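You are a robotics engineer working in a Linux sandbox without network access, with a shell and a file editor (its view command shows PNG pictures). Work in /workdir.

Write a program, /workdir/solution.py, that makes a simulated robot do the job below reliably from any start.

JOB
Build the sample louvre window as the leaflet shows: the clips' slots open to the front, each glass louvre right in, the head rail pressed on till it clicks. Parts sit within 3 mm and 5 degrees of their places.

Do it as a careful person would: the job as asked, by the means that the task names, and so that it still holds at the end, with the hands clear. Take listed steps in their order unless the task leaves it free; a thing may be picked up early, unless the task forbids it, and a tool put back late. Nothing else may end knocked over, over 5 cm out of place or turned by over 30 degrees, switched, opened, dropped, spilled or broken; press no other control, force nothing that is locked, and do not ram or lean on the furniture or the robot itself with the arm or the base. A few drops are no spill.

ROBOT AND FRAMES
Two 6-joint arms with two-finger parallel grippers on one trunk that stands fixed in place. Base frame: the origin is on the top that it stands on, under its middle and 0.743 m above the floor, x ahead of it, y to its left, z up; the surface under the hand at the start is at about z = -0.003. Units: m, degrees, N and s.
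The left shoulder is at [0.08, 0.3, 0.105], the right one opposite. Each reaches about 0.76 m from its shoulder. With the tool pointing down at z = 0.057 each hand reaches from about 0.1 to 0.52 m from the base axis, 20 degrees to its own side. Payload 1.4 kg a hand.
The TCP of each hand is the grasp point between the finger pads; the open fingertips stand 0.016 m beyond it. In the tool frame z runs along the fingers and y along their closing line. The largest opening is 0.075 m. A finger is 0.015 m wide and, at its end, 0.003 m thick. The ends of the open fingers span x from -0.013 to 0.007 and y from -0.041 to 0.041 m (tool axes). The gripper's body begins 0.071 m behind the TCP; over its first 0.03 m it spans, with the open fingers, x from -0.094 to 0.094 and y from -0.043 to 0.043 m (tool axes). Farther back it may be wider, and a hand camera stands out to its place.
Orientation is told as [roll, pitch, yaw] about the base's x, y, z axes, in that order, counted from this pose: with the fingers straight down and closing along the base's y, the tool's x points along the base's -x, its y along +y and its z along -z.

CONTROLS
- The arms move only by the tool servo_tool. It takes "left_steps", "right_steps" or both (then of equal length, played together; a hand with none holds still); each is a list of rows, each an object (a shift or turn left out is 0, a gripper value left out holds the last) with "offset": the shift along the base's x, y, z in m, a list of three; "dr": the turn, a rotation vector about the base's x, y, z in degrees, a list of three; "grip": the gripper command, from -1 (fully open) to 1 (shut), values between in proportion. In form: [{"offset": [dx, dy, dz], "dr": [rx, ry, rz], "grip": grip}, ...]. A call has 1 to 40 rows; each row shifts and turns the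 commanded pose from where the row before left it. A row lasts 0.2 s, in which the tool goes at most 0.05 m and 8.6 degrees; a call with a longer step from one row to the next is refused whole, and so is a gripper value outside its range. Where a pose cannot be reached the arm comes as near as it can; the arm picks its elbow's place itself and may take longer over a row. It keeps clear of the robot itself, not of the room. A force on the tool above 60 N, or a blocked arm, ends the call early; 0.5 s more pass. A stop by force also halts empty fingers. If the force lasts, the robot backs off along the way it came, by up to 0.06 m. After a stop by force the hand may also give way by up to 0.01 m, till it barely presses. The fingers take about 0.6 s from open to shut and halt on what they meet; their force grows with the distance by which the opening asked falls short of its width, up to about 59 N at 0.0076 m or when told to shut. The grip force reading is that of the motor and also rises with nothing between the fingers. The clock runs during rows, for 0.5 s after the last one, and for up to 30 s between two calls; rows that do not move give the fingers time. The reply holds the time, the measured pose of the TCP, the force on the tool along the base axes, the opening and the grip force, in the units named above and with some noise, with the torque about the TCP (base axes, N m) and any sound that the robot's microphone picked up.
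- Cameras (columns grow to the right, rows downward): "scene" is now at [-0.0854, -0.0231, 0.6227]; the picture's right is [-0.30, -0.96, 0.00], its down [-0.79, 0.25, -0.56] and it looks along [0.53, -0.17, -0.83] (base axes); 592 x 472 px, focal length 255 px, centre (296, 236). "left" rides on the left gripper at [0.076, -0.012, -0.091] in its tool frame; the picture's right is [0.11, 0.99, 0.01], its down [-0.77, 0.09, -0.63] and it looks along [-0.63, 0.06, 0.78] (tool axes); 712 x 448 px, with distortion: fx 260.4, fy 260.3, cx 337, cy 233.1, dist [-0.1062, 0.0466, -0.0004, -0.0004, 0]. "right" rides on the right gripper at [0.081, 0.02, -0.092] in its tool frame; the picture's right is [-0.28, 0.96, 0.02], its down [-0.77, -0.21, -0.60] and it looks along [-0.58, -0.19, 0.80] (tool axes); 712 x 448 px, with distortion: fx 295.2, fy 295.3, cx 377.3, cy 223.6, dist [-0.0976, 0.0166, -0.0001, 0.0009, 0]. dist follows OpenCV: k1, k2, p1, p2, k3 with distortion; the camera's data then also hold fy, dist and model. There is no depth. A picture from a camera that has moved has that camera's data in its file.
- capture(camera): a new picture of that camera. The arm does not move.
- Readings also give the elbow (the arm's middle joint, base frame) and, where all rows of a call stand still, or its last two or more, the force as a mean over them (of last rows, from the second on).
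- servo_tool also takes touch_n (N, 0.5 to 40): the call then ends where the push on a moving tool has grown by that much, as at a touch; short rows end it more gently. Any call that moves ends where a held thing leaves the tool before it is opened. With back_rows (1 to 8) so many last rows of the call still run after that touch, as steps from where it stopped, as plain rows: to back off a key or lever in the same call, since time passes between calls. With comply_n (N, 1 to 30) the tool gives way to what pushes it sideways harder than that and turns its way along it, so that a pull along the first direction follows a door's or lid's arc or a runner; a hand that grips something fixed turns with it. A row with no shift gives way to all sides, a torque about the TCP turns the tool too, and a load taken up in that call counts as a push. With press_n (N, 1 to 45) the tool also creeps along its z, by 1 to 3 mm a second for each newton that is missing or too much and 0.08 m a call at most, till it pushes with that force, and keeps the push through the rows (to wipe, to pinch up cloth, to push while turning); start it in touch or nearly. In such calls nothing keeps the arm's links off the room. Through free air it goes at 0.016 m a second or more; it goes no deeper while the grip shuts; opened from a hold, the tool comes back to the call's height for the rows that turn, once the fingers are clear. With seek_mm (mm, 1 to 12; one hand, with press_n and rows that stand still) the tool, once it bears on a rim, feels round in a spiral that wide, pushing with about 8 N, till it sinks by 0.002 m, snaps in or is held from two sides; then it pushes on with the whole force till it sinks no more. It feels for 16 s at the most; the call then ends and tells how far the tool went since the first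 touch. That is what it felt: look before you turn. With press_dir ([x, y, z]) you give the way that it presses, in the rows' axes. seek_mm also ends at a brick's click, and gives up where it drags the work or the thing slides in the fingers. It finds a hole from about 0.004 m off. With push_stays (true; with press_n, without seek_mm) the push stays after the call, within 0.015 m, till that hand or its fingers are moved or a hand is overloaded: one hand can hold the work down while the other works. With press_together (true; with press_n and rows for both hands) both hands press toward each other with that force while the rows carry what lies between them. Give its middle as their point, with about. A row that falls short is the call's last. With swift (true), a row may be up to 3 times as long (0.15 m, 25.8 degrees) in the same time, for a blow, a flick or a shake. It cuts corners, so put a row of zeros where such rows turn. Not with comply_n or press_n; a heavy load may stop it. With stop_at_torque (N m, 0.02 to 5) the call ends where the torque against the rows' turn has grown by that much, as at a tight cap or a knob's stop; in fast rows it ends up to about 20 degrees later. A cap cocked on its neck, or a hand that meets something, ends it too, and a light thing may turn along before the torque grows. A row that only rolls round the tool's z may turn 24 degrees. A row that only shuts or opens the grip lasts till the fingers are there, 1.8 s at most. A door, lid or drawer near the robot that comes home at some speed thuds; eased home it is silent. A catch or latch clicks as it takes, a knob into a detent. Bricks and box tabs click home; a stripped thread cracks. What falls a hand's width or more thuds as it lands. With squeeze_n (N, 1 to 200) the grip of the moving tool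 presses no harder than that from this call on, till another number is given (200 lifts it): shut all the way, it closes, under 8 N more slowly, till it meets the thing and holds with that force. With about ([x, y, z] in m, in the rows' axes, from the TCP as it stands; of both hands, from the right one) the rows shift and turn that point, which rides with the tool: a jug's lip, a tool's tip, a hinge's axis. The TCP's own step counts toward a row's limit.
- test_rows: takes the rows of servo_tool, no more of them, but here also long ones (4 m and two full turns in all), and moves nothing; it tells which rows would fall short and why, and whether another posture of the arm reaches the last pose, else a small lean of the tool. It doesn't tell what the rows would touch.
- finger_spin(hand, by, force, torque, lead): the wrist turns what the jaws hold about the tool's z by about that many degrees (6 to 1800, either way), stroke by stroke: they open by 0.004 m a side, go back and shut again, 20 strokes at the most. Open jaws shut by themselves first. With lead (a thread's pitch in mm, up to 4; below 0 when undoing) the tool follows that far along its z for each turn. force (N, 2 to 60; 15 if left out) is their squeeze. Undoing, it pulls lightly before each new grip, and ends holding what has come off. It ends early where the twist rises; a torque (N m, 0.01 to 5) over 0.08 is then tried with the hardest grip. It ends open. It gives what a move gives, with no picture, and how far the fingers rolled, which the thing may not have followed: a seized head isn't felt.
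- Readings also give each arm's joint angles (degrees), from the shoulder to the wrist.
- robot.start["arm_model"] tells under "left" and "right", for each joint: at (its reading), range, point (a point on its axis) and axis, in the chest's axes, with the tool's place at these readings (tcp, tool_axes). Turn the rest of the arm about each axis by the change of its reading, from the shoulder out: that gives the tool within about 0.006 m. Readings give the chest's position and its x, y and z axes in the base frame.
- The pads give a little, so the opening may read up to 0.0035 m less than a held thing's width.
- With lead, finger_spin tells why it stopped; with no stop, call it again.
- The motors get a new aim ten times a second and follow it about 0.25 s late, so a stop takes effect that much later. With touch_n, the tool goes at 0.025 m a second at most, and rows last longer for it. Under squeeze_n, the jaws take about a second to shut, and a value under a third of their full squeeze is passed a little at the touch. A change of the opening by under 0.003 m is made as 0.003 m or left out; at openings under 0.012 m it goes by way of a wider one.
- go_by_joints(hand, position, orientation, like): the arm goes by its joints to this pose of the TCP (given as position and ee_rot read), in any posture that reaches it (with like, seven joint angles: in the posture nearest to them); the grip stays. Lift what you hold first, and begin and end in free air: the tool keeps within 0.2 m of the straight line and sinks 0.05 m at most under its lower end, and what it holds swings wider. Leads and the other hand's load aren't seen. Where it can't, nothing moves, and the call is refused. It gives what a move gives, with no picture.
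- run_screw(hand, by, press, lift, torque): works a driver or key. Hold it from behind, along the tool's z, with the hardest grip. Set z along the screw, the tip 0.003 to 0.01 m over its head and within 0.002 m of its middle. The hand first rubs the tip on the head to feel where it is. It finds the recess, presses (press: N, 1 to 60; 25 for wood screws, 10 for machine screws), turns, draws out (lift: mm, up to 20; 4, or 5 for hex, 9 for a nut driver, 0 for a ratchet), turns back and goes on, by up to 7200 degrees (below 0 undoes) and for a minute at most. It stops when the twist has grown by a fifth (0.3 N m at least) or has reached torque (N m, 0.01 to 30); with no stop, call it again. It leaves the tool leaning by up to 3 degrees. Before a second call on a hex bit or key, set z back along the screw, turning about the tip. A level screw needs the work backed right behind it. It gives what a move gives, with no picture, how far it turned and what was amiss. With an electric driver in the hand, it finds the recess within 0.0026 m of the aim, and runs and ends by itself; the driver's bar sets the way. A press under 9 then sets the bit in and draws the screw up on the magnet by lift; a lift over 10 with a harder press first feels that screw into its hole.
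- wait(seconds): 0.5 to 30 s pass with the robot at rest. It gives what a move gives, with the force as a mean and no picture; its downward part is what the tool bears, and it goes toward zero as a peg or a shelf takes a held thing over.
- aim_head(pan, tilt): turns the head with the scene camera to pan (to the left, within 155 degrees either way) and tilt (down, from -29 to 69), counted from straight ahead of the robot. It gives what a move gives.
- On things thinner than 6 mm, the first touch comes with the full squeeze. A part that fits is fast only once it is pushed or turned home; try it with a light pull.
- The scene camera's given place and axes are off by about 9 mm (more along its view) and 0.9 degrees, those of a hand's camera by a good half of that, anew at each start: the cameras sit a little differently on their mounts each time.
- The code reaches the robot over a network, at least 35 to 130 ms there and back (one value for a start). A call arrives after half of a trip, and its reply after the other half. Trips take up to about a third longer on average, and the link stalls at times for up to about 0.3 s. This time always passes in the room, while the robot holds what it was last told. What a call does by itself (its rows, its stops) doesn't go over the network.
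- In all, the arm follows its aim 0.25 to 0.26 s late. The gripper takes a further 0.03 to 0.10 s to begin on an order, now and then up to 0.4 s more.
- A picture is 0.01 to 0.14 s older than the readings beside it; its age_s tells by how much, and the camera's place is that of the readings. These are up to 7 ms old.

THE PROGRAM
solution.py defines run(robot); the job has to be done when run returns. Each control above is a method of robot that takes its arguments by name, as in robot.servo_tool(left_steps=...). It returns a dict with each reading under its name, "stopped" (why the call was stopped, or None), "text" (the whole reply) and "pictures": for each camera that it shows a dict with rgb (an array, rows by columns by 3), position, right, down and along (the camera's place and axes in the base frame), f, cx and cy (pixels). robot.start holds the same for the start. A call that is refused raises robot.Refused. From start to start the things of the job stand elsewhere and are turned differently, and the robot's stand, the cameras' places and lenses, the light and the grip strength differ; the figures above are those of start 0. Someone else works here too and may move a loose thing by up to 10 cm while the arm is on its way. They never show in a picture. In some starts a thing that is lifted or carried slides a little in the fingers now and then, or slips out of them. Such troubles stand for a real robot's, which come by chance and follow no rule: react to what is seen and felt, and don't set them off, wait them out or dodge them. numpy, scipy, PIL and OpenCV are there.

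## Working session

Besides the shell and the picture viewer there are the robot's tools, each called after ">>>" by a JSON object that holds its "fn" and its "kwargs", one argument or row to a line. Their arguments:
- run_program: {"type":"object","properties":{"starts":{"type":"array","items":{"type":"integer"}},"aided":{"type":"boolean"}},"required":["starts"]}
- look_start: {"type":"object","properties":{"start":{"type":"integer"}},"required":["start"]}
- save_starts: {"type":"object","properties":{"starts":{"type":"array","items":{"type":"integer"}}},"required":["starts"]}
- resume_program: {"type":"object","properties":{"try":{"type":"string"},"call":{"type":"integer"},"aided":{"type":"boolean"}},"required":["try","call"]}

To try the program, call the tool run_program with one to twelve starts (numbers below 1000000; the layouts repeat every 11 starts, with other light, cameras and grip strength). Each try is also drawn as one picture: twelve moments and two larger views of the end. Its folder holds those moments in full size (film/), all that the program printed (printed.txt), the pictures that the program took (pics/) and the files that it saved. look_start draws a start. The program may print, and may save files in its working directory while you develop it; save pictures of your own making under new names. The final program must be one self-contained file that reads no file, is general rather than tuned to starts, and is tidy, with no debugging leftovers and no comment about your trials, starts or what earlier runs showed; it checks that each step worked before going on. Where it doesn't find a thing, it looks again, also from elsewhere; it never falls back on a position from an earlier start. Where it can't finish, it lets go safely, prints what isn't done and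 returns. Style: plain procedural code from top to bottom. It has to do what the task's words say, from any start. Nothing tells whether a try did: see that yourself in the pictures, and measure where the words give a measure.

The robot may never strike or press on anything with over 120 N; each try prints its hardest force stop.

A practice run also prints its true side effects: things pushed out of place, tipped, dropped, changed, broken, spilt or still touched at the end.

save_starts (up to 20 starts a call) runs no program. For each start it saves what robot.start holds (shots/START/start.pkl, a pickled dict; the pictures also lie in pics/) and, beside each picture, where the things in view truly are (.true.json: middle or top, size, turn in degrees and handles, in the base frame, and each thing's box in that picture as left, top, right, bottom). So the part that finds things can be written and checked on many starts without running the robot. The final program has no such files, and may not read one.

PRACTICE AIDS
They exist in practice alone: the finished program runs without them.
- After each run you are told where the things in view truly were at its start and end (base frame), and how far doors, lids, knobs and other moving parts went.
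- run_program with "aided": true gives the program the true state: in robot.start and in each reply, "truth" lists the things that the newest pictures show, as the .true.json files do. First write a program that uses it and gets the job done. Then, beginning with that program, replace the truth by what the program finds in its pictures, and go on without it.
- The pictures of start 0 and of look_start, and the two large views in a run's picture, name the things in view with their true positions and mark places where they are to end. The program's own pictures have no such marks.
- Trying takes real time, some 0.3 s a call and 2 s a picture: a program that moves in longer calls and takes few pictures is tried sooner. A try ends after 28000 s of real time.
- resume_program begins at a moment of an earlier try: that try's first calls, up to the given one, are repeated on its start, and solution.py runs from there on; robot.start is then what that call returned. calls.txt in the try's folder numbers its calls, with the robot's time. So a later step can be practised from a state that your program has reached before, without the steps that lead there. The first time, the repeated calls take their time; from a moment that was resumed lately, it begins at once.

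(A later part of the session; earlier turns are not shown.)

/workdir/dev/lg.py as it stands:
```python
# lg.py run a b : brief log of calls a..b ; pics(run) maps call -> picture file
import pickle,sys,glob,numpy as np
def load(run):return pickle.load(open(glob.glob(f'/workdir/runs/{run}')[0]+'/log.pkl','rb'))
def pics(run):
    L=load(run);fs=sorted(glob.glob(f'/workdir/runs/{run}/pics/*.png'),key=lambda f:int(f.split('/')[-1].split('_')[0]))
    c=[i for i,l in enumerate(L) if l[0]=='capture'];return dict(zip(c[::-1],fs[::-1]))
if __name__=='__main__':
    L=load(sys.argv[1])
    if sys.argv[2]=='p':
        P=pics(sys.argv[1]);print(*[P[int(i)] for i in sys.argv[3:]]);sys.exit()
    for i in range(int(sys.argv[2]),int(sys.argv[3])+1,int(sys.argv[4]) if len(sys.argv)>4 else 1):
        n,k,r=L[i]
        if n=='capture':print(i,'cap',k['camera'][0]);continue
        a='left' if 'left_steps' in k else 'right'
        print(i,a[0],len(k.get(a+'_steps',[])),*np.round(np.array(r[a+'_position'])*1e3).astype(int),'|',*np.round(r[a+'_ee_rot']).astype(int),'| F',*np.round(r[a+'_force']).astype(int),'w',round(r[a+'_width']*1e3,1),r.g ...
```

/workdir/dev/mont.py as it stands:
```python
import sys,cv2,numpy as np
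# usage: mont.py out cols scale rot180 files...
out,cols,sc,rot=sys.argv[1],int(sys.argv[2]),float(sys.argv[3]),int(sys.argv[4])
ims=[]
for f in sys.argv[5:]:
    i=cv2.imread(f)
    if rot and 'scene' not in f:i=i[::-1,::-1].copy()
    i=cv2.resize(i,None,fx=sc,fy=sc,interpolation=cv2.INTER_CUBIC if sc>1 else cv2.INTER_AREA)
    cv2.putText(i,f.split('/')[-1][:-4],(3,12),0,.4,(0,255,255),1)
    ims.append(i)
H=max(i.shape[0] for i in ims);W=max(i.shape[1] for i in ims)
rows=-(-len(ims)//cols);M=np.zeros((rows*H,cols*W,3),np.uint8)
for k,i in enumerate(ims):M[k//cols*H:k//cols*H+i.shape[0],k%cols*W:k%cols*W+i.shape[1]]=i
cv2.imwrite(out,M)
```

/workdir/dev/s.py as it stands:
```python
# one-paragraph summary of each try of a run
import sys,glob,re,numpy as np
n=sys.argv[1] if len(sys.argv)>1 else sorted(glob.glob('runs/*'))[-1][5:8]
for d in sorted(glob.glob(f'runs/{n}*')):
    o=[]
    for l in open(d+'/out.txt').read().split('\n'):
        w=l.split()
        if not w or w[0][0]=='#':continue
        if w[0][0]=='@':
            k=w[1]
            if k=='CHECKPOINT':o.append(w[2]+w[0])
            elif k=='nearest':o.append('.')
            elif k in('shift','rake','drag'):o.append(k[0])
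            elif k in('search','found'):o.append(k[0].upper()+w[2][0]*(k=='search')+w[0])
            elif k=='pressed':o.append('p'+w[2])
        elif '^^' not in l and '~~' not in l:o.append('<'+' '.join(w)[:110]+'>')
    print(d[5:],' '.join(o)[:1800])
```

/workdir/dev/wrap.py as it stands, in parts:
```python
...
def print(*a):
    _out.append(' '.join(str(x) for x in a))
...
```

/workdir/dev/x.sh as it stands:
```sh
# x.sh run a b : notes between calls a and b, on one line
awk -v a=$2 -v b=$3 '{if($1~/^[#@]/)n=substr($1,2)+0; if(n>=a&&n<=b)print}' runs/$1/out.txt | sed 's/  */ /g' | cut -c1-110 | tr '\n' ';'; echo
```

>>> {"fn": "run_program", "kwargs": {
  "starts": [46,54,58,49]
}}

```text
start 46: the program ran to its end; ended at 849 s after 378 calls; force stops 0; side effects: none; picture: runs/037_start46/film.png
truly, at the start (base frame, m): louvre frame middle [0.31, -0.101, 0.092], turned -129.0 degrees; left blade clip middle [0.571, -0.282, 0.017], turned 13.0 degrees; right blade clip middle [0.197, 0.025, 0.017], turned -53.0 degrees; glass louvre middle [0.305, 0.206, 0.038], turned 124.0 degrees; left blade clip middle [0.63, -0.231, 0.017], turned 149.0 degrees; right blade clip middle [0.568, -0.392, 0.017], turned 120.0 degrees; glass louvre middle [0.276, 0.186, 0.038], turned 124.0 degrees; left blade clip middle [0.073, 0.11, 0.017], turned 137.0 degrees; right blade clip middle [0.452, -0.237, 0.017], turned -34.0 degrees; glass louvre middle [0.247, 0.167, 0.038], turned 124.0 degrees; left blade clip middle [0.094, -0.119, 0.017], turned -121.0 degrees; right blade clip middle [0.128, 0.022, 0.017], turned 159.0 degrees; glass louvre middle [0.218, 0.147, 0.038], turned 124.0 degrees; head rail middle [0.647, -0.128, 0.01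], turned 154.0 degrees; blade stand middle [0.262, 0.177, 0.01], turned 124.0 degrees; leaflet middle [0.524, -0.554, 0.121], turned 150.0 degrees
truly, at the end (base frame, m): louvre frame middle [0.373, -0.136, 0.092], turned -148.0 degrees; left blade clip middle [0.454, -0.086, 0.12], turned -148.0 degrees; glass louvre middle [0.305, 0.206, 0.038], turned 124.0 degrees; left blade clip middle [0.63, -0.231, 0.017], turned 149.0 degrees; right blade clip middle [0.293, -0.186, 0.083], turned -149.0 degrees; glass louvre middle [0.276, 0.187, 0.038], turned 124.0 degrees; left blade clip middle [0.454, -0.086, 0.083], turned -148.0 degrees; right blade clip middle [0.452, -0.237, 0.017], turned -34.0 degrees; glass louvre middle [0.367, -0.124, 0.088], turned 32.0 degrees; right blade clip middle [0.128, 0.022, 0.017], turned 159.0 degrees; glass louvre middle [0.366, -0.124, 0.051], turned 32.0 degrees; head rail middle [0.647, -0.128, 0.01], turned 154.0 degrees; blade stand middle [0.262, 0.177, 0.01], turned 124.0 degrees; leaflet middle [0.524, -0.554, 0.121], turned 150.0 degrees

start 54: the program ran to its end; ended at 1220 s after 626 calls; force stops 0; side effects: none; picture: runs/037_start54/film.png
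truly, at the start (base frame, m): louvre frame middle [0.426, -0.134, 0.099], turned 63.0 degrees; left blade clip middle [0.666, -0.35, 0.016], turned -27.0 degrees; right blade clip middle [0.703, -0.272, 0.016], turned -43.0 degrees; glass louvre middle [0.374, 0.205, 0.039], turned 157.0 degrees; left blade clip middle [0.243, 0.011, 0.016], turned -24.0 degrees; right blade clip middle [0.178, 0.122, 0.016], turned 0.0 degrees; glass louvre middle [0.359, 0.169, 0.039], turned 157.0 degrees; left blade clip middle [0.064, -0.09, 0.016], turned 166.0 degrees; right blade clip middle [0.626, -0.221, 0.016], turned 28.0 degrees; glass louvre middle [0.343, 0.133, 0.039], turned 157.0 degrees; left blade clip middle [0.249, -0.111, 0.016], turned -171.0 degrees; right blade clip middle [0.565, -0.303, 0.016], turned 152.0 degrees; glass louvre middle [0.328, 0.097, 0.039], turned 157.0 degrees; head rail middle [0.751, -0.153, 0.008], turned 112.0 degrees; blade stand middle [0.351, 0.151, 0.009], turned 157.0 degrees; leaflet middle [0.568, -0.527, 0.127], turned 134.0 degrees
truly, at the end (base frame, m): louvre frame middle [0.331, -0.138, 0.099], turned -150.0 degrees; left blade clip middle [0.423, -0.085, 0.171], turned -150.0 degrees; right blade clip middle [0.24, -0.192, 0.171], turned -150.0 degrees; glass louvre middle [0.324, -0.125, 0.054], turned 30.0 degrees; left blade clip middle [0.423, -0.085, 0.13], turned -150.0 degrees; right blade clip middle [0.241, -0.191, 0.089], turned -150.0 degrees; glass louvre middle [0.325, -0.125, 0.095], turned -150.0 degrees; left blade clip middle [0.423, -0.085, 0.089], turned -150.0 degrees; right blade clip middle [0.24, -0.191, 0.13], turned -150.0 degrees; glass louvre middle [0.324, -0.124, 0.136], turned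 -150.0 degrees; left blade clip middle [0.423, -0.085, 0.049], turned -149.0 degrees; right blade clip middle [0.24, -0.192, 0.049], turned -151.0 degrees; glass louvre middle [0.324, -0.125, 0.177], turned -150.0 degrees; head rail middle [0.331, -0.138, 0.206], turned 30.0 degrees; blade stand middle [0.351, 0.151, 0.009], turned 157.0 degrees

start 58: the program ran to its end; ended at 1195 s after 643 calls; force stops 0; side effects: none; picture: runs/037_start58/film.png
truly, at the start (base frame, m): louvre frame middle [0.484, -0.154, 0.101], turned 48.0 degrees; left blade clip middle [0.679, -0.245, 0.013], turned 29.0 degrees; right blade clip middle [0.696, -0.39, 0.013], turned 84.0 degrees; glass louvre middle [0.367, 0.176, 0.038], turned 149.0 degrees; left blade clip middle [0.363, -0.044, 0.013], turned -173.0 degrees; right blade clip middle [0.603, -0.192, 0.013], turned -36.0 degrees; glass louvre middle [0.346, 0.141, 0.038], turned 149.0 degrees; left blade clip middle [0.115, -0.09, 0.013], turned 148.0 degrees; right blade clip middle [0.225, -0.051, 0.013], turned 123.0 degrees; glass louvre middle [0.324, 0.106, 0.038], turned 149.0 degrees; left blade clip middle [0.166, 0.038, 0.013], turned 21.0 degrees; right blade clip middle [0.567, -0.297, 0.013], turned 10.0 degrees; glass louvre middle [0.303, 0.071, 0.038], turned 149.0 degrees; head rail middle [0.743, -0.197, 0.006], turned 145.0 degrees; blade stand middle [0.335, 0.123, 0.006], turned 149.0 degrees; leaflet middle [0.531, -0.508, 0.116], turned 156.0 degrees
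truly, at the end (base frame, m): louvre frame middle [0.331, -0.153, 0.101], turned -151.0 degrees; left blade clip middle [0.429, -0.099, 0.177], turned -150.0 degrees; right blade clip middle [0.234, -0.207, 0.177], turned -151.0 degrees; glass louvre middle [0.324, -0.139, 0.054], turned -151.0 degrees; left blade clip middle [0.429, -0.099, 0.048], turned -151.0 degrees; right blade clip middle [0.234, -0.207, 0.134], turned -152.0 degrees; glass louvre middle [0.324, -0.139, 0.097], turned -151.0 degrees; left blade clip middle [0.429, -0.099, 0.091], turned -150.0 degrees; right blade clip middle [0.234, -0.207, 0.091], turned -152.0 degrees; glass louvre middle [0.325, -0.138, 0.14], turned -151.0 degrees; left blade clip middle [0.429, -0.099, 0.134], turned -151.0 degrees; right blade clip middle [0.234, -0.207, 0.048], turned -151.0 degrees; glass louvre middle [0.324, -0.139, 0.183], turned -151.0 degrees; head rail middle [0.331, -0.153, 0.214], turned -151.0 degrees; blade stand middle [0.335, 0.123, 0.006], turned 149.0 degrees; leaflet middle [0.531, -0.508, 0.116], turned 156.0 degrees

start 49: the program ran to its end; ended at 1043 s after 585 calls; force stops 0; side effects: lv head is still touched; picture: runs/037_start49/film.png
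truly, at the start (base frame, m): louvre frame middle [0.34, -0.15, 0.085], turned 165.0 degrees; left blade clip middle [0.572, -0.242, 0.009], turned 176.0 degrees; right blade clip middle [0.659, -0.22, 0.009], turned -13.0 degrees; glass louvre middle [0.339, 0.203, 0.031], turned 130.0 degrees; left blade clip middle [0.189, 0.036, 0.009], turned 6.0 degrees; right blade clip middle [0.145, 0.106, 0.009], turned 147.0 degrees; glass louvre middle [0.312, 0.18, 0.031], turned 130.0 degrees; left blade clip middle [0.677, -0.297, 0.009], turned -71.0 degrees; right blade clip middle [0.514, -0.371, 0.009], turned -67.0 degrees; glass louvre middle [0.285, 0.157, 0.031], turned 130.0 degrees; left blade clip middle [0.122, -0.087, 0.009], turned -59.0 degrees; right blade clip middle [0.133, -0.028, 0.009], turned 90.0 degrees; glass louvre middle [0.258, 0.135, 0.031], turned 130.0 degrees; head rail middle [0.682, -0.065, 0.003], turned 153.0 degrees; blade stand middle [0.298, 0.169, 0.003], turned 130.0 degrees; leaflet middle [0.446, -0.549, 0.118], turned 143.0 degrees
truly, at the end (base frame, m): louvre frame middle [0.353, -0.151, 0.085], turned -149.0 degrees; right blade clip middle [0.27, -0.2, 0.15], turned -151.0 degrees; glass louvre middle [0.347, -0.139, 0.155], turned -149.0 degrees; right blade clip middle [0.271, -0.2, 0.076], turned -150.0 degrees; glass louvre middle [0.347, -0.139, 0.118], turned -149.0 degrees; left blade clip middle [0.436, -0.103, 0.15], turned -149.0 degrees; right blade clip middle [0.27, -0.2, 0.113], turned -150.0 degrees; glass louvre middle [0.347, -0.139, 0.081], turned -149.0 degrees; right blade clip middle [0.27, -0.2, 0.039], turned -149.0 degrees; glass louvre middle [0.347, -0.139, 0.044], turned -149.0 degrees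; head rail middle [0.325, -0.278, 0.346], turned 5.0 degrees; blade stand middle [0.298, 0.169, 0.003], turned 130.0 degrees; leaflet middle [0.446, -0.549, 0.118], turned 143.0 degrees
```

```bash
cd /workdir && python3 dev/s.py
```

```text
037_start46 survey@41 d frame@54 s . L0@92 . R0@116 . G0@145 s . L1@185 . R1@210 . G1@238 s . . Sl@312 <The window is not finished: the left clip is not to be found. Not fitted: head rail, right clip, left clip, le> <cpu 153 real 869 calls 379>
037_start49 survey@40 d frame@52 . L0@76 s . R0@115 . G0@143 Sl@146 F@150 . L1@176 s . R1@216 . G1@246 s . L2@285 s . R2@324 . G2@354 s . . . L3@416 s . R3@457 . G3@487 s . . . . <Trying again: the head rail does not go in> <Trying again: no room to set down the head rail> <Trying again: no room to set down the head rail> <Trying again: no room to set down the head rail> <The window is not finished: no room to set down the head rail. Not fitted: head rail.> <Still in the right hand: no room to set down the head rail.> <cpu 114 real 1373 calls 586>
037_start54 survey@46 s Sl@49 F@53 d d frame@82 . L0@108 . R0@133 . G0@162 s . L1@202 s . R1@241 . G1@269 s . L2@311 s s . R2@366 . G2@394 s s . L3@450 r Sr@458 F@462 s s . R3@515 . G3@545 r Sh@554 F@560 r Sh@568 F@572 . p12 <!! 617 ['snap']> p40 <The window is built.> <cpu 126 real 1442 calls 627>
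037_start58 survey@44 s s d d frame@99 <Trying again: the left clip or the frame is out of place> Sf@117 F@120 d . L0@169 . <!! 190 ['thud']> R0@193 . G0@222 s . L1@260 s . R1@298 . G1@328 s . L2@367 s . R2@408 . G2@436 s s . . L3@503 s . R3@546 . G3@574 r Sh@584 F@590 . p12 <!! 634 ['snap']> p44 <The window is built.> <cpu 135 real 1496 calls 644>
```

```bash
cd /workdir && sh dev/x.sh 037_start46 252 312; echo; sh dev/x.sh 037_start49 385 416; echo;  sh dev/x.sh 037_start49 500 560
```

```text
 #253 r left cl129 m0.69 n223 s2; #256 r left cl129 m0.81 n213 s1; @259 picked left clip 39.9 [-1.87 1.62 -1.93 -0.11 0.64 0.07]; #261 r left cl129 m0.74 n164 s1; @261 grip [ 1.82 -0.54 0.85 0.22 -0.14 -0.7 ]; #265 r frame80 m0.66 n219 s5; #265 r left cl129 m0.63 n185 s0; #266 l frame80 m0.62 n406 s1; #266 l left cl129 m0.67 n98 s21; #268 r frame80 m0.63 n224 s2; #268 r left cl129 m0.65 n178 s1; #269 l frame80 m0.62 n414 s0; #269 l left cl129 m0.55 n70 s1; @271 nearest [-0.03 1.12 0.21 0.02 0.16 -0.12]; #273 r frame80 m0.63 n154 s2; #273 r left cl129 m0.67 n182 s1; #274 l frame80 m0.60 n387 s0; #274 l left cl129 m0.63 n91 s3; @274 proud left clip [ 1. 1.04 1.1 -0.48 1.33 -0.33]; #276 r frame80 m0.71 n203 s2; #276 r left cl129 m0.68 n179 s0; #277 l frame80 m0.62 n416 s0; #277 l left cl129 m0.60 n88 s1; #279 r frame80 m0.61 n218 s2; #279 r left cl129 m0.65 n176 s0; #280 l frame80 m0.63 n418 s0; #280 l left cl129 m0.66 n69 s0; @281 nearest [-0.5 -0.01 0.13 -0.1 -0.08 -0.12]; #283 r frame80 m0.61 n147 s1; #283 r left cl129 m0.66 n176 s0; #284 l frame80 m0.62 n383 s1; #284 l left cl129 m0.59 n84 s1; @284 proud left clip [ 0.64 0.9 -6.42 -0.4 0.38 -0.49]; #288 l frame80 m0.40 n404 s6; #288 l left cl129 m0.49 n82 s137; @288 seated left clip [-6.59 -1.19 -1.86 -3.15 0.09 -0.36]; #291 l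 frame80 m0.39 n417 s4; #291 l left cl129 m0.33 n142 s122; #294 l frame80 m0.40 n361 s12; #294 l left cl129 m0.29 n99 s5; #296 l frame80 m0.40 n370 s1; #298 s frame80 m0.44 n239 s6; #300 l frame80 m0.43 n219 s2; #300 l left cl129 m0.36 n110 s64; #303 l frame80 m0.46 n566 s49; #303 l left cl129 m0.46 n116 s175; @303 seated left clip [-3.83 -0.8 0.21 4.78 1.45 7.79]; #306 l frame80 m0.37 n738 s9; #309 l frame80 m0.34 n704 s3; @312 search left clip [433.46 -86.47 119.49];

 @386 nearest [-0.58 -0.94 1.38 0.12 0.56 0.14]; #388 r frame80 m0.61 n105 s3; #388 r left cl147 m0.71 n184 s1; #389 l frame80 m0.64 n334 s4; #389 l left cl147 m0.64 n91 s6; @389 proud left clip [-8.44 -0.1 6.67 0.33 3.62 0.1 ]; #391 r frame80 m0.66 n150 s5; #391 r left cl147 m0.68 n186 s0; #392 l frame80 m0.61 n369 s3; #392 l left cl147 m0.73 n77 s2; #394 r frame80 m0.65 n154 s3; #394 r left cl147 m0.66 n186 s0; #395 l frame80 m0.62 n372 s3; #395 l left cl147 m0.68 n78 s2; @398 nearest [-1.01 -0.15 0.22 0.03 0.08 0.13]; #400 r frame80 m0.68 n99 s1; #400 r left cl147 m0.74 n186 s1; #401 l frame80 m0.63 n343 s3; #401 l left cl147 m0.66 n91 s5; @401 proud left clip [-8.24 1.21 6.79 0.27 3.82 0.08]; #403 r frame80 m0.60 n154 s4; #403 r left cl147 m0.69 n186 s0; #404 l frame80 m0.62 n367 s3; #404 l left cl147 m0.68 n78 s2; #406 r frame80 m0.59 n155 s2; #406 r left cl147 m0.67 n186 s0; #407 l frame80 m0.61 n369 s3; #407 l left cl147 m0.76 n74 s1; @408 nearest [-0.81 0.84 -0.24 0.13 -0.09 -0.23]; #410 r frame80 m0.65 n55 s2; #410 r left cl147 m0.73 n185 s0; #411 l frame80 m0.66 n337 s2; #411 l left cl147 m0.64 n70 s4; @411 proud left clip [ 0.34 0.2 -10.66 0.03 -0.23 0.3 ]; #415 l frame80 m0.64 n351 s2; #415 l left cl147 m0.72 n58 s2; @415 seated left clip [ 0.45 0.04 -0.01 0.32 0.04 -0.72]; @416 CHECKPOINT L3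; @416 shift right clip 123 right [ 660.85 -217.75 12.93] [ 460. -240.] -100.0;

 #502 l head ra92 m0.72 n154 s7; #506 r head ra92 m0.79 n148 s4; @509 picked head rail 33.0 [ 1.03 1.12 0.18 0.38 -0.19 0.16]; #511 r head ra92 m0.72 n179 s9; @511 grip [-4.99 0.05 3.03 -0.59 -0.49 0.45]; #515 r head ra92 m0.73 n166 s2; #516 l frame80 m0.68 n430 s3; #516 l head ra92 m0.65 n246 s12; #518 r head ra92 m0.70 n168 s1; #519 l frame80 m0.68 n385 s0; #519 l head ra92 m0.56 n260 s8; @520 nearest [-1.06 0.39 0.52 0.18 0.28 0.06]; #522 r head ra92 m0.70 n156 s209; #523 l frame80 m0.70 n329 s0; #523 l head ra92 m0.68 n253 s20; @523 proud head rail [ 6.25 0.37 1.79 -0.68 -0.31 0.58]; #525 r head ra92 m0.65 n161 s5; #526 l frame80 m0.68 n398 s0; #526 l head ra92 m0.82 n236 s4; #528 r head ra92 m0.66 n164 s1; #529 l frame80 m0.69 n385 s0; #529 l head ra92 m0.66 n248 s3; @530 nearest [-0.25 -0.64 0.47 0.03 0.19 -0.14]; #532 r head ra92 m0.71 n162 s117; #533 l frame80 m0.70 n327 s0; #533 l head ra92 m0.59 n248 s2; @533 proud head rail [ 0.59 -1.12 1.47 -0.36 -0.06 -0.15]; #536 r head ra92 m0.72 n161 s0; #537 l frame80 m0.68 n402 s0; #537 l head ra92 m0.84 n247 s3; #539 r head ra92 m0.67 n163 s0; #540 l frame80 m0.68 n396 s0; #540 l head ra92 m0.69 n241 s3; @541 nearest [ 0.04 0.01 -0.21 -0.02 -0.11 0.08]; #543 r head ra92 m0.58 n100 s152; #544 l frame80 m0.68 n337 s0; #544 l head ra92 m0.69 n254 s8; @544 proud head rail [ 4.97 -0.29 1.5 0.08 -0.24 0.29]; #546 r head ra92 m0.70 n164 s12; #547 l frame80 m0.68 n402 s0; #547 l head ra92 m0.83 n234 s5; #549 r head ra92 m0.73 n163 s1; #550 l frame80 m0.69 n389 s0; #550 l head ra92 m0.63 n232 s3; @551 nearest [ 0.17 -0.15 0.09 -0.22 0.01 -0.14]; #553 r head ra92 m0.62 n94 s81; #554 l frame80 m0.68 n331 s0; #554 l head ra92 m0.53 n234 s2; @554 proud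 head rail [ 0.87 -0.39 1.44 -0.74 -0.16 -0.28];Trying again: the head rail does not go in; #558 r head ra92 m0.64 n117 s6; #559 l frame80 m0.68 n401 s0;
```

```bash
cd /workdir && grep -n "way\|dragged" runs/037_start46/out.txt | cut -c1-120; python3 dev/lg.py 037_start46 282 288 | cut -c1-250; sh dev/x.sh 037_start46 312 340 | cut -c1-900; python3 dev/mont.py /tmp/m.png 2 1 0 $(python3 dev/lg.py 037_start46 p 284 288)
```

```text
93:  @41 way [ 345.79 -135.  ] -128.64469132888797 -149.99999999999997 0
100:  @50 dragged True [ 2.64 -4.04 -0.05 -0.13 -0.53 -0.45]
102:  @54 dragged [-2.44  5.33  0.12  0.    0.    0.9 ]
282 r 37 431 -108 192 | 2 -43 31 | F 1 1 2 w 39.9 
283 cap r
284 cap l
285 r 16 453 -96 180 | 0 -54 33 | F -3 -2 12 w 39.9 
286 r 1 435 -105 127 | 2 -44 31 | F 2 1 3 w 55.9 
287 r 9 418 -116 234 | 1 -42 32 | F -1 1 -2 w 55.9 
288 cap l
 @312 search left clip [433.46 -86.47 119.49]; #313 l frame80 m0.44 n549 s4; @313 cands []; @314 cands []; #316 r frame80 m0.32 n401 s9; @316 cands []; #319 s frame80 m0.59 n235 s2; @319 cands []; #321 r frame80 m0.41 n231 s3; @321 cands [0.66]; #321 r left cl129 m0.48 n39 s0; #323 l frame80 m0.33 n306 s3; @323 cands []; #325 r frame80 m0.40 n422 s11; @325 cands []; #328 r frame80 m0.43 n356 s9; @328 cands [0.67]; #328 r left cl129 m0.57 n64 s1; #330 r frame80 m0.29 n226 s2; @330 cands []; #332 r frame80 m0.48 n336 s17; @332 cands [0.73 0.78 0.71]; #332 r left cl129 m0.69 n56 s0; #334 l frame80 m0.58 n106 s9; @334 cands []; #336 r frame80 m0.36 n424 s2; @336 cands []; #339 r frame80 m0.54 n214 s4; @339 cands [];
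```

View /tmp/m.png

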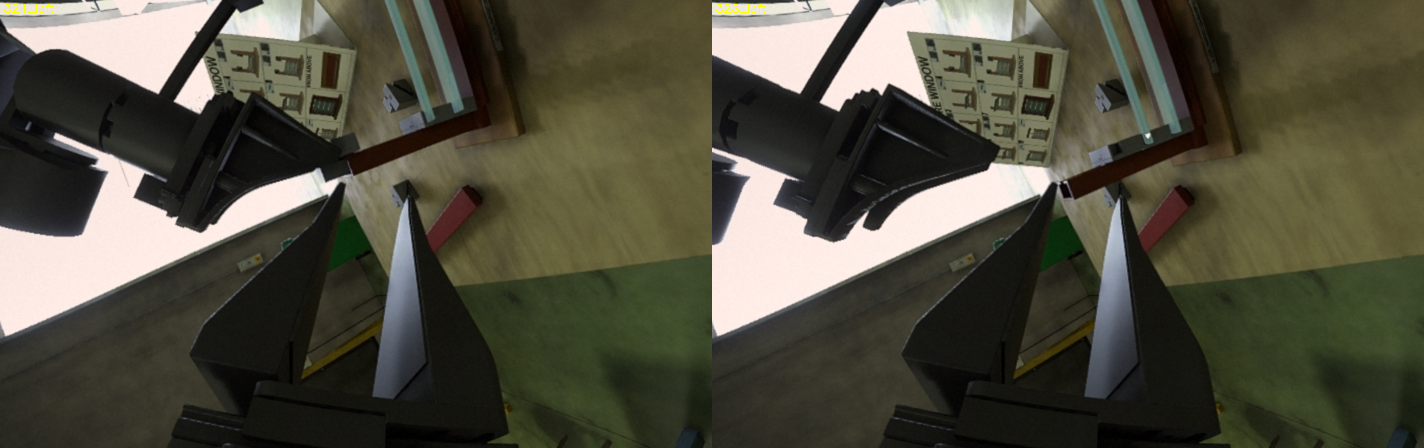

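```bash
cd /workdir && python3 dev/lg.py 037_start49 517 524 | cut -c1-250; python3 dev/mont.py /tmp/m.png 2 1 0 $(python3 dev/lg.py 037_start49 p 528 529 532 533); cat > /tmp/st.py <<'E'
import re,glob,numpy as np
np.set_printoptions(precision=2,suppress=True,linewidth=170)
D={}
for d in ['036_start44','037_start54','037_start58','037_start49','028_start47','028_start48','028_start45']:
    for l in open(f'runs/{d}/out.txt'):
        m=re.match(r' +#(\d+) (\w) ([a-z ]+)\d+ m([\d.]+) n(\d+) s(\d+)',l)
        if m:D.setdefault((m[3][:5],m[2]),[]).append(float(m[4]))
for k,v in sorted(D.items()):print(k,len(v),np.percentile(v,[1,3,10,50]))
E
python3 /tmp/st.py; grep -h "proud .* clip" runs/0[23][4-9]*/out.txt | sed 's/\[/ /;s/\]//' | awk '$7>-8' | sed 's/  */ /g' | tr '\n' ';'; grep -h "proud .* clip" runs/0[23][4-9]*/out.txt | wc -l
```

```text
517 r 3 350 -150 212 | -1 -42 33 | F 2 1 0 w 33.0 
518 cap r
519 cap l
520 r 2 349 -148 210 | -1 -42 34 | F 0 0 -1 w 33.0 
521 r 17 355 -146 205 | -2 -45 34 | F 1 0 4 w 33.0 
522 cap r
523 cap l
524 r 9 352 -150 225 | -1 -44 33 | F 0 1 -3 w 33.0 
('clip', 'l') 19 [0.39 0.51 0.68 0.76]
('clip', 'r') 49 [0.37 0.47 0.64 0.71]
('frame', 'l') 481 [0.47 0.48 0.51 0.64]
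('frame', 'r') 533 [0.42 0.49 0.53 0.64]
('frame', 's') 25 [0.39 0.57 0.72 0.77]
('head ', 'l') 60 [0.41 0.53 0.56 0.69]
('head ', 'r') 165 [0.24 0.34 0.46 0.71]
('head ', 's') 7 [0.76 0.77 0.79 0.83]
('left ', 'l') 148 [0.49 0.52 0.57 0.69]
('left ', 'r') 317 [0.5  0.58 0.63 0.73]
('louvr', 'l') 179 [0.61 0.63 0.71 0.84]
('louvr', 'r') 151 [0.49 0.52 0.57 0.75]
('right', 'l') 116 [0.46 0.49 0.55 0.68]
('right', 'r') 284 [0.49 0.52 0.55 0.68]
('stand', 'l') 27 [0.1  0.18 0.47 0.78]
('stand', 'r') 31 [0.44 0.48 0.54 0.71]
('stand', 's') 7 [0.6  0.61 0.63 0.87]
 @115 proud right clip -0.42 -0.78 -5.23 0.14 -0.58 -0.13; @201 proud right clip -0.41 0.25 -6.52 -0.16 -0.22 0.31; @316 proud right clip 0.64 0.52 -5.22 0.1 2.59 -0.5 ; @435 proud left clip -0.85 0.16 -4.8 -1.09 0.14 0.6 ; @154 proud right clip 0.4 -0.24 -7.36 -0.44 -2.6 1.59; @277 proud right clip 0.22 -0.04 -6.75 0.84 0.26 -0.08; @404 proud right clip -0.35 -0.69 -5.64 1.16 -1.07 -0.76; @552 proud right clip -0. 0.39 -6.57 0.15 -0.11 0.33; @107 proud right clip -0.14 -0.42 -5.23 0.11 -0.27 -0.06; @471 proud right clip -0.09 -0.64 -7.51 -0.02 -0.56 0.34; @208 proud right clip -0.7 -0.32 -1.35 0.45 -1.96 -0.14; @267 proud left clip 0.76 0.74 -7.39 -0.36 -0.09 -0.26; @367 proud left clip 1.11 -0.71 6.32 -1.07 2.13 0.71; @378 proud left clip -8.25 2.58 7.09 0.05 3.12 -0.17; @390 proud left clip 1.18 -0.63 6.2 -1.01 1.72 0.15; @446 proud right clip 0.36 0.01 -7.9 0.47 -0.34 0.88; @289 proud left clip 0.18 1.09 -5.98 -0.14 2.21 -0.51; @226 proud left clip -0.16 -1.89 5.41 -0.47 2.29 0.01; @236 proud left clip -0.58 0.14 -1.67 -0.92 0.08 -0.1 ; @274 proud left clip 1. 1.04 1.1 -0.48 1.33 -0.33; @284 proud left clip 0.64 0.9 -6.42 -0.4 0.38 -0.49; @389 proud left clip -8.44 -0.1 6.67 0.33 3.62 0.1 ; @401 proud left clip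 -8.24 1.21 6.79 0.27 3.82 0.08; @488 proud left clip 1.06 -1.78 7.05 -0.36 1.89 0.3 ;83
```

View /tmp/m.png

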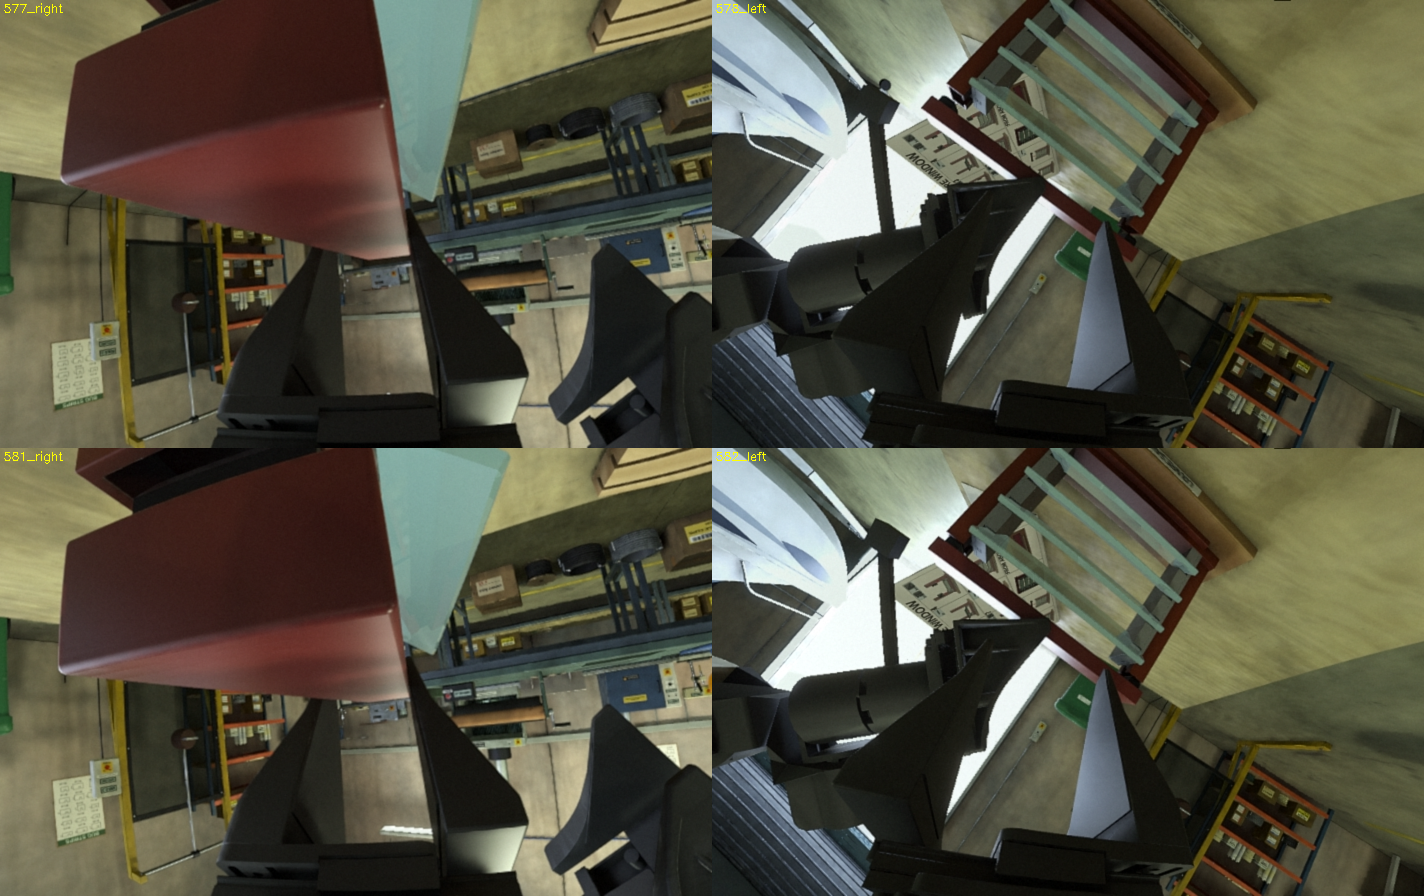

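```bash
cd /workdir && cat > /tmp/z.py <<'E'
import cv2,sys,numpy as np
sys.path.insert(0,'dev');import lg
P=lg.pics('037_start49');R=[]
for c in ((245,100),(415,225)):
    R.append(np.hstack([cv2.resize(((cv2.imread(P[i])[c[1]-28:c[1]+28,c[0]-28:c[0]+28]/255.)**.55*255).astype('u1'),None,fx=5,fy=5,interpolation=cv2.INTER_CUBIC) for i in (519,523,533,544,554)]))
cv2.imwrite('/tmp/m.png',np.vstack(R))
E
python3 /tmp/z.py; grep -H "proud head" runs/0[23]*/out.txt | sed 's/  */ /g;s/runs.//;s/.out.txt//;s/proud head rail//' | tr '\n' ';'
```

```text
026_start33: @21  [ 0.56 -0.78 -5.97 0.26 -0.64 -0.15];027_start33: @22  [ 2.7 -0.98 -6.47 -0.28 -0.85 -0.02];028_start48: @547  [ 0.59 -1.13 -4.37 0.16 -1.32 0.17];033_start45: @38  [ 3.29 -0.45 -7.47 -0.32 -0.99 -0.12];034_start45: @36  [ 0.33 -1.2 -4.92 -0.29 -0.94 0.04];035_start48: @33  [ 0.2 -1.6 -5.05 -0.23 -1.14 0.04];036_start44: @504  [ 0.78 -1.61 -4.25 -0.29 -0.89 -0.34];037_start49: @523  [ 6.25 0.37 1.79 -0.68 -0.31 0.58];037_start49: @533  [ 0.59 -1.12 1.47 -0.36 -0.06 -0.15];037_start49: @544  [ 4.97 -0.29 1.5 0.08 -0.24 0.29];037_start49: @554  [ 0.87 -0.39 1.44 -0.74 -0.16 -0.28];037_start54: @593  [ 0.39 0.42 -3.75 -0.66 -1.51 0.04];037_start58: @611  [-0.67 -0.96 -7.04 -0.09 -0.36 -0.18];
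```

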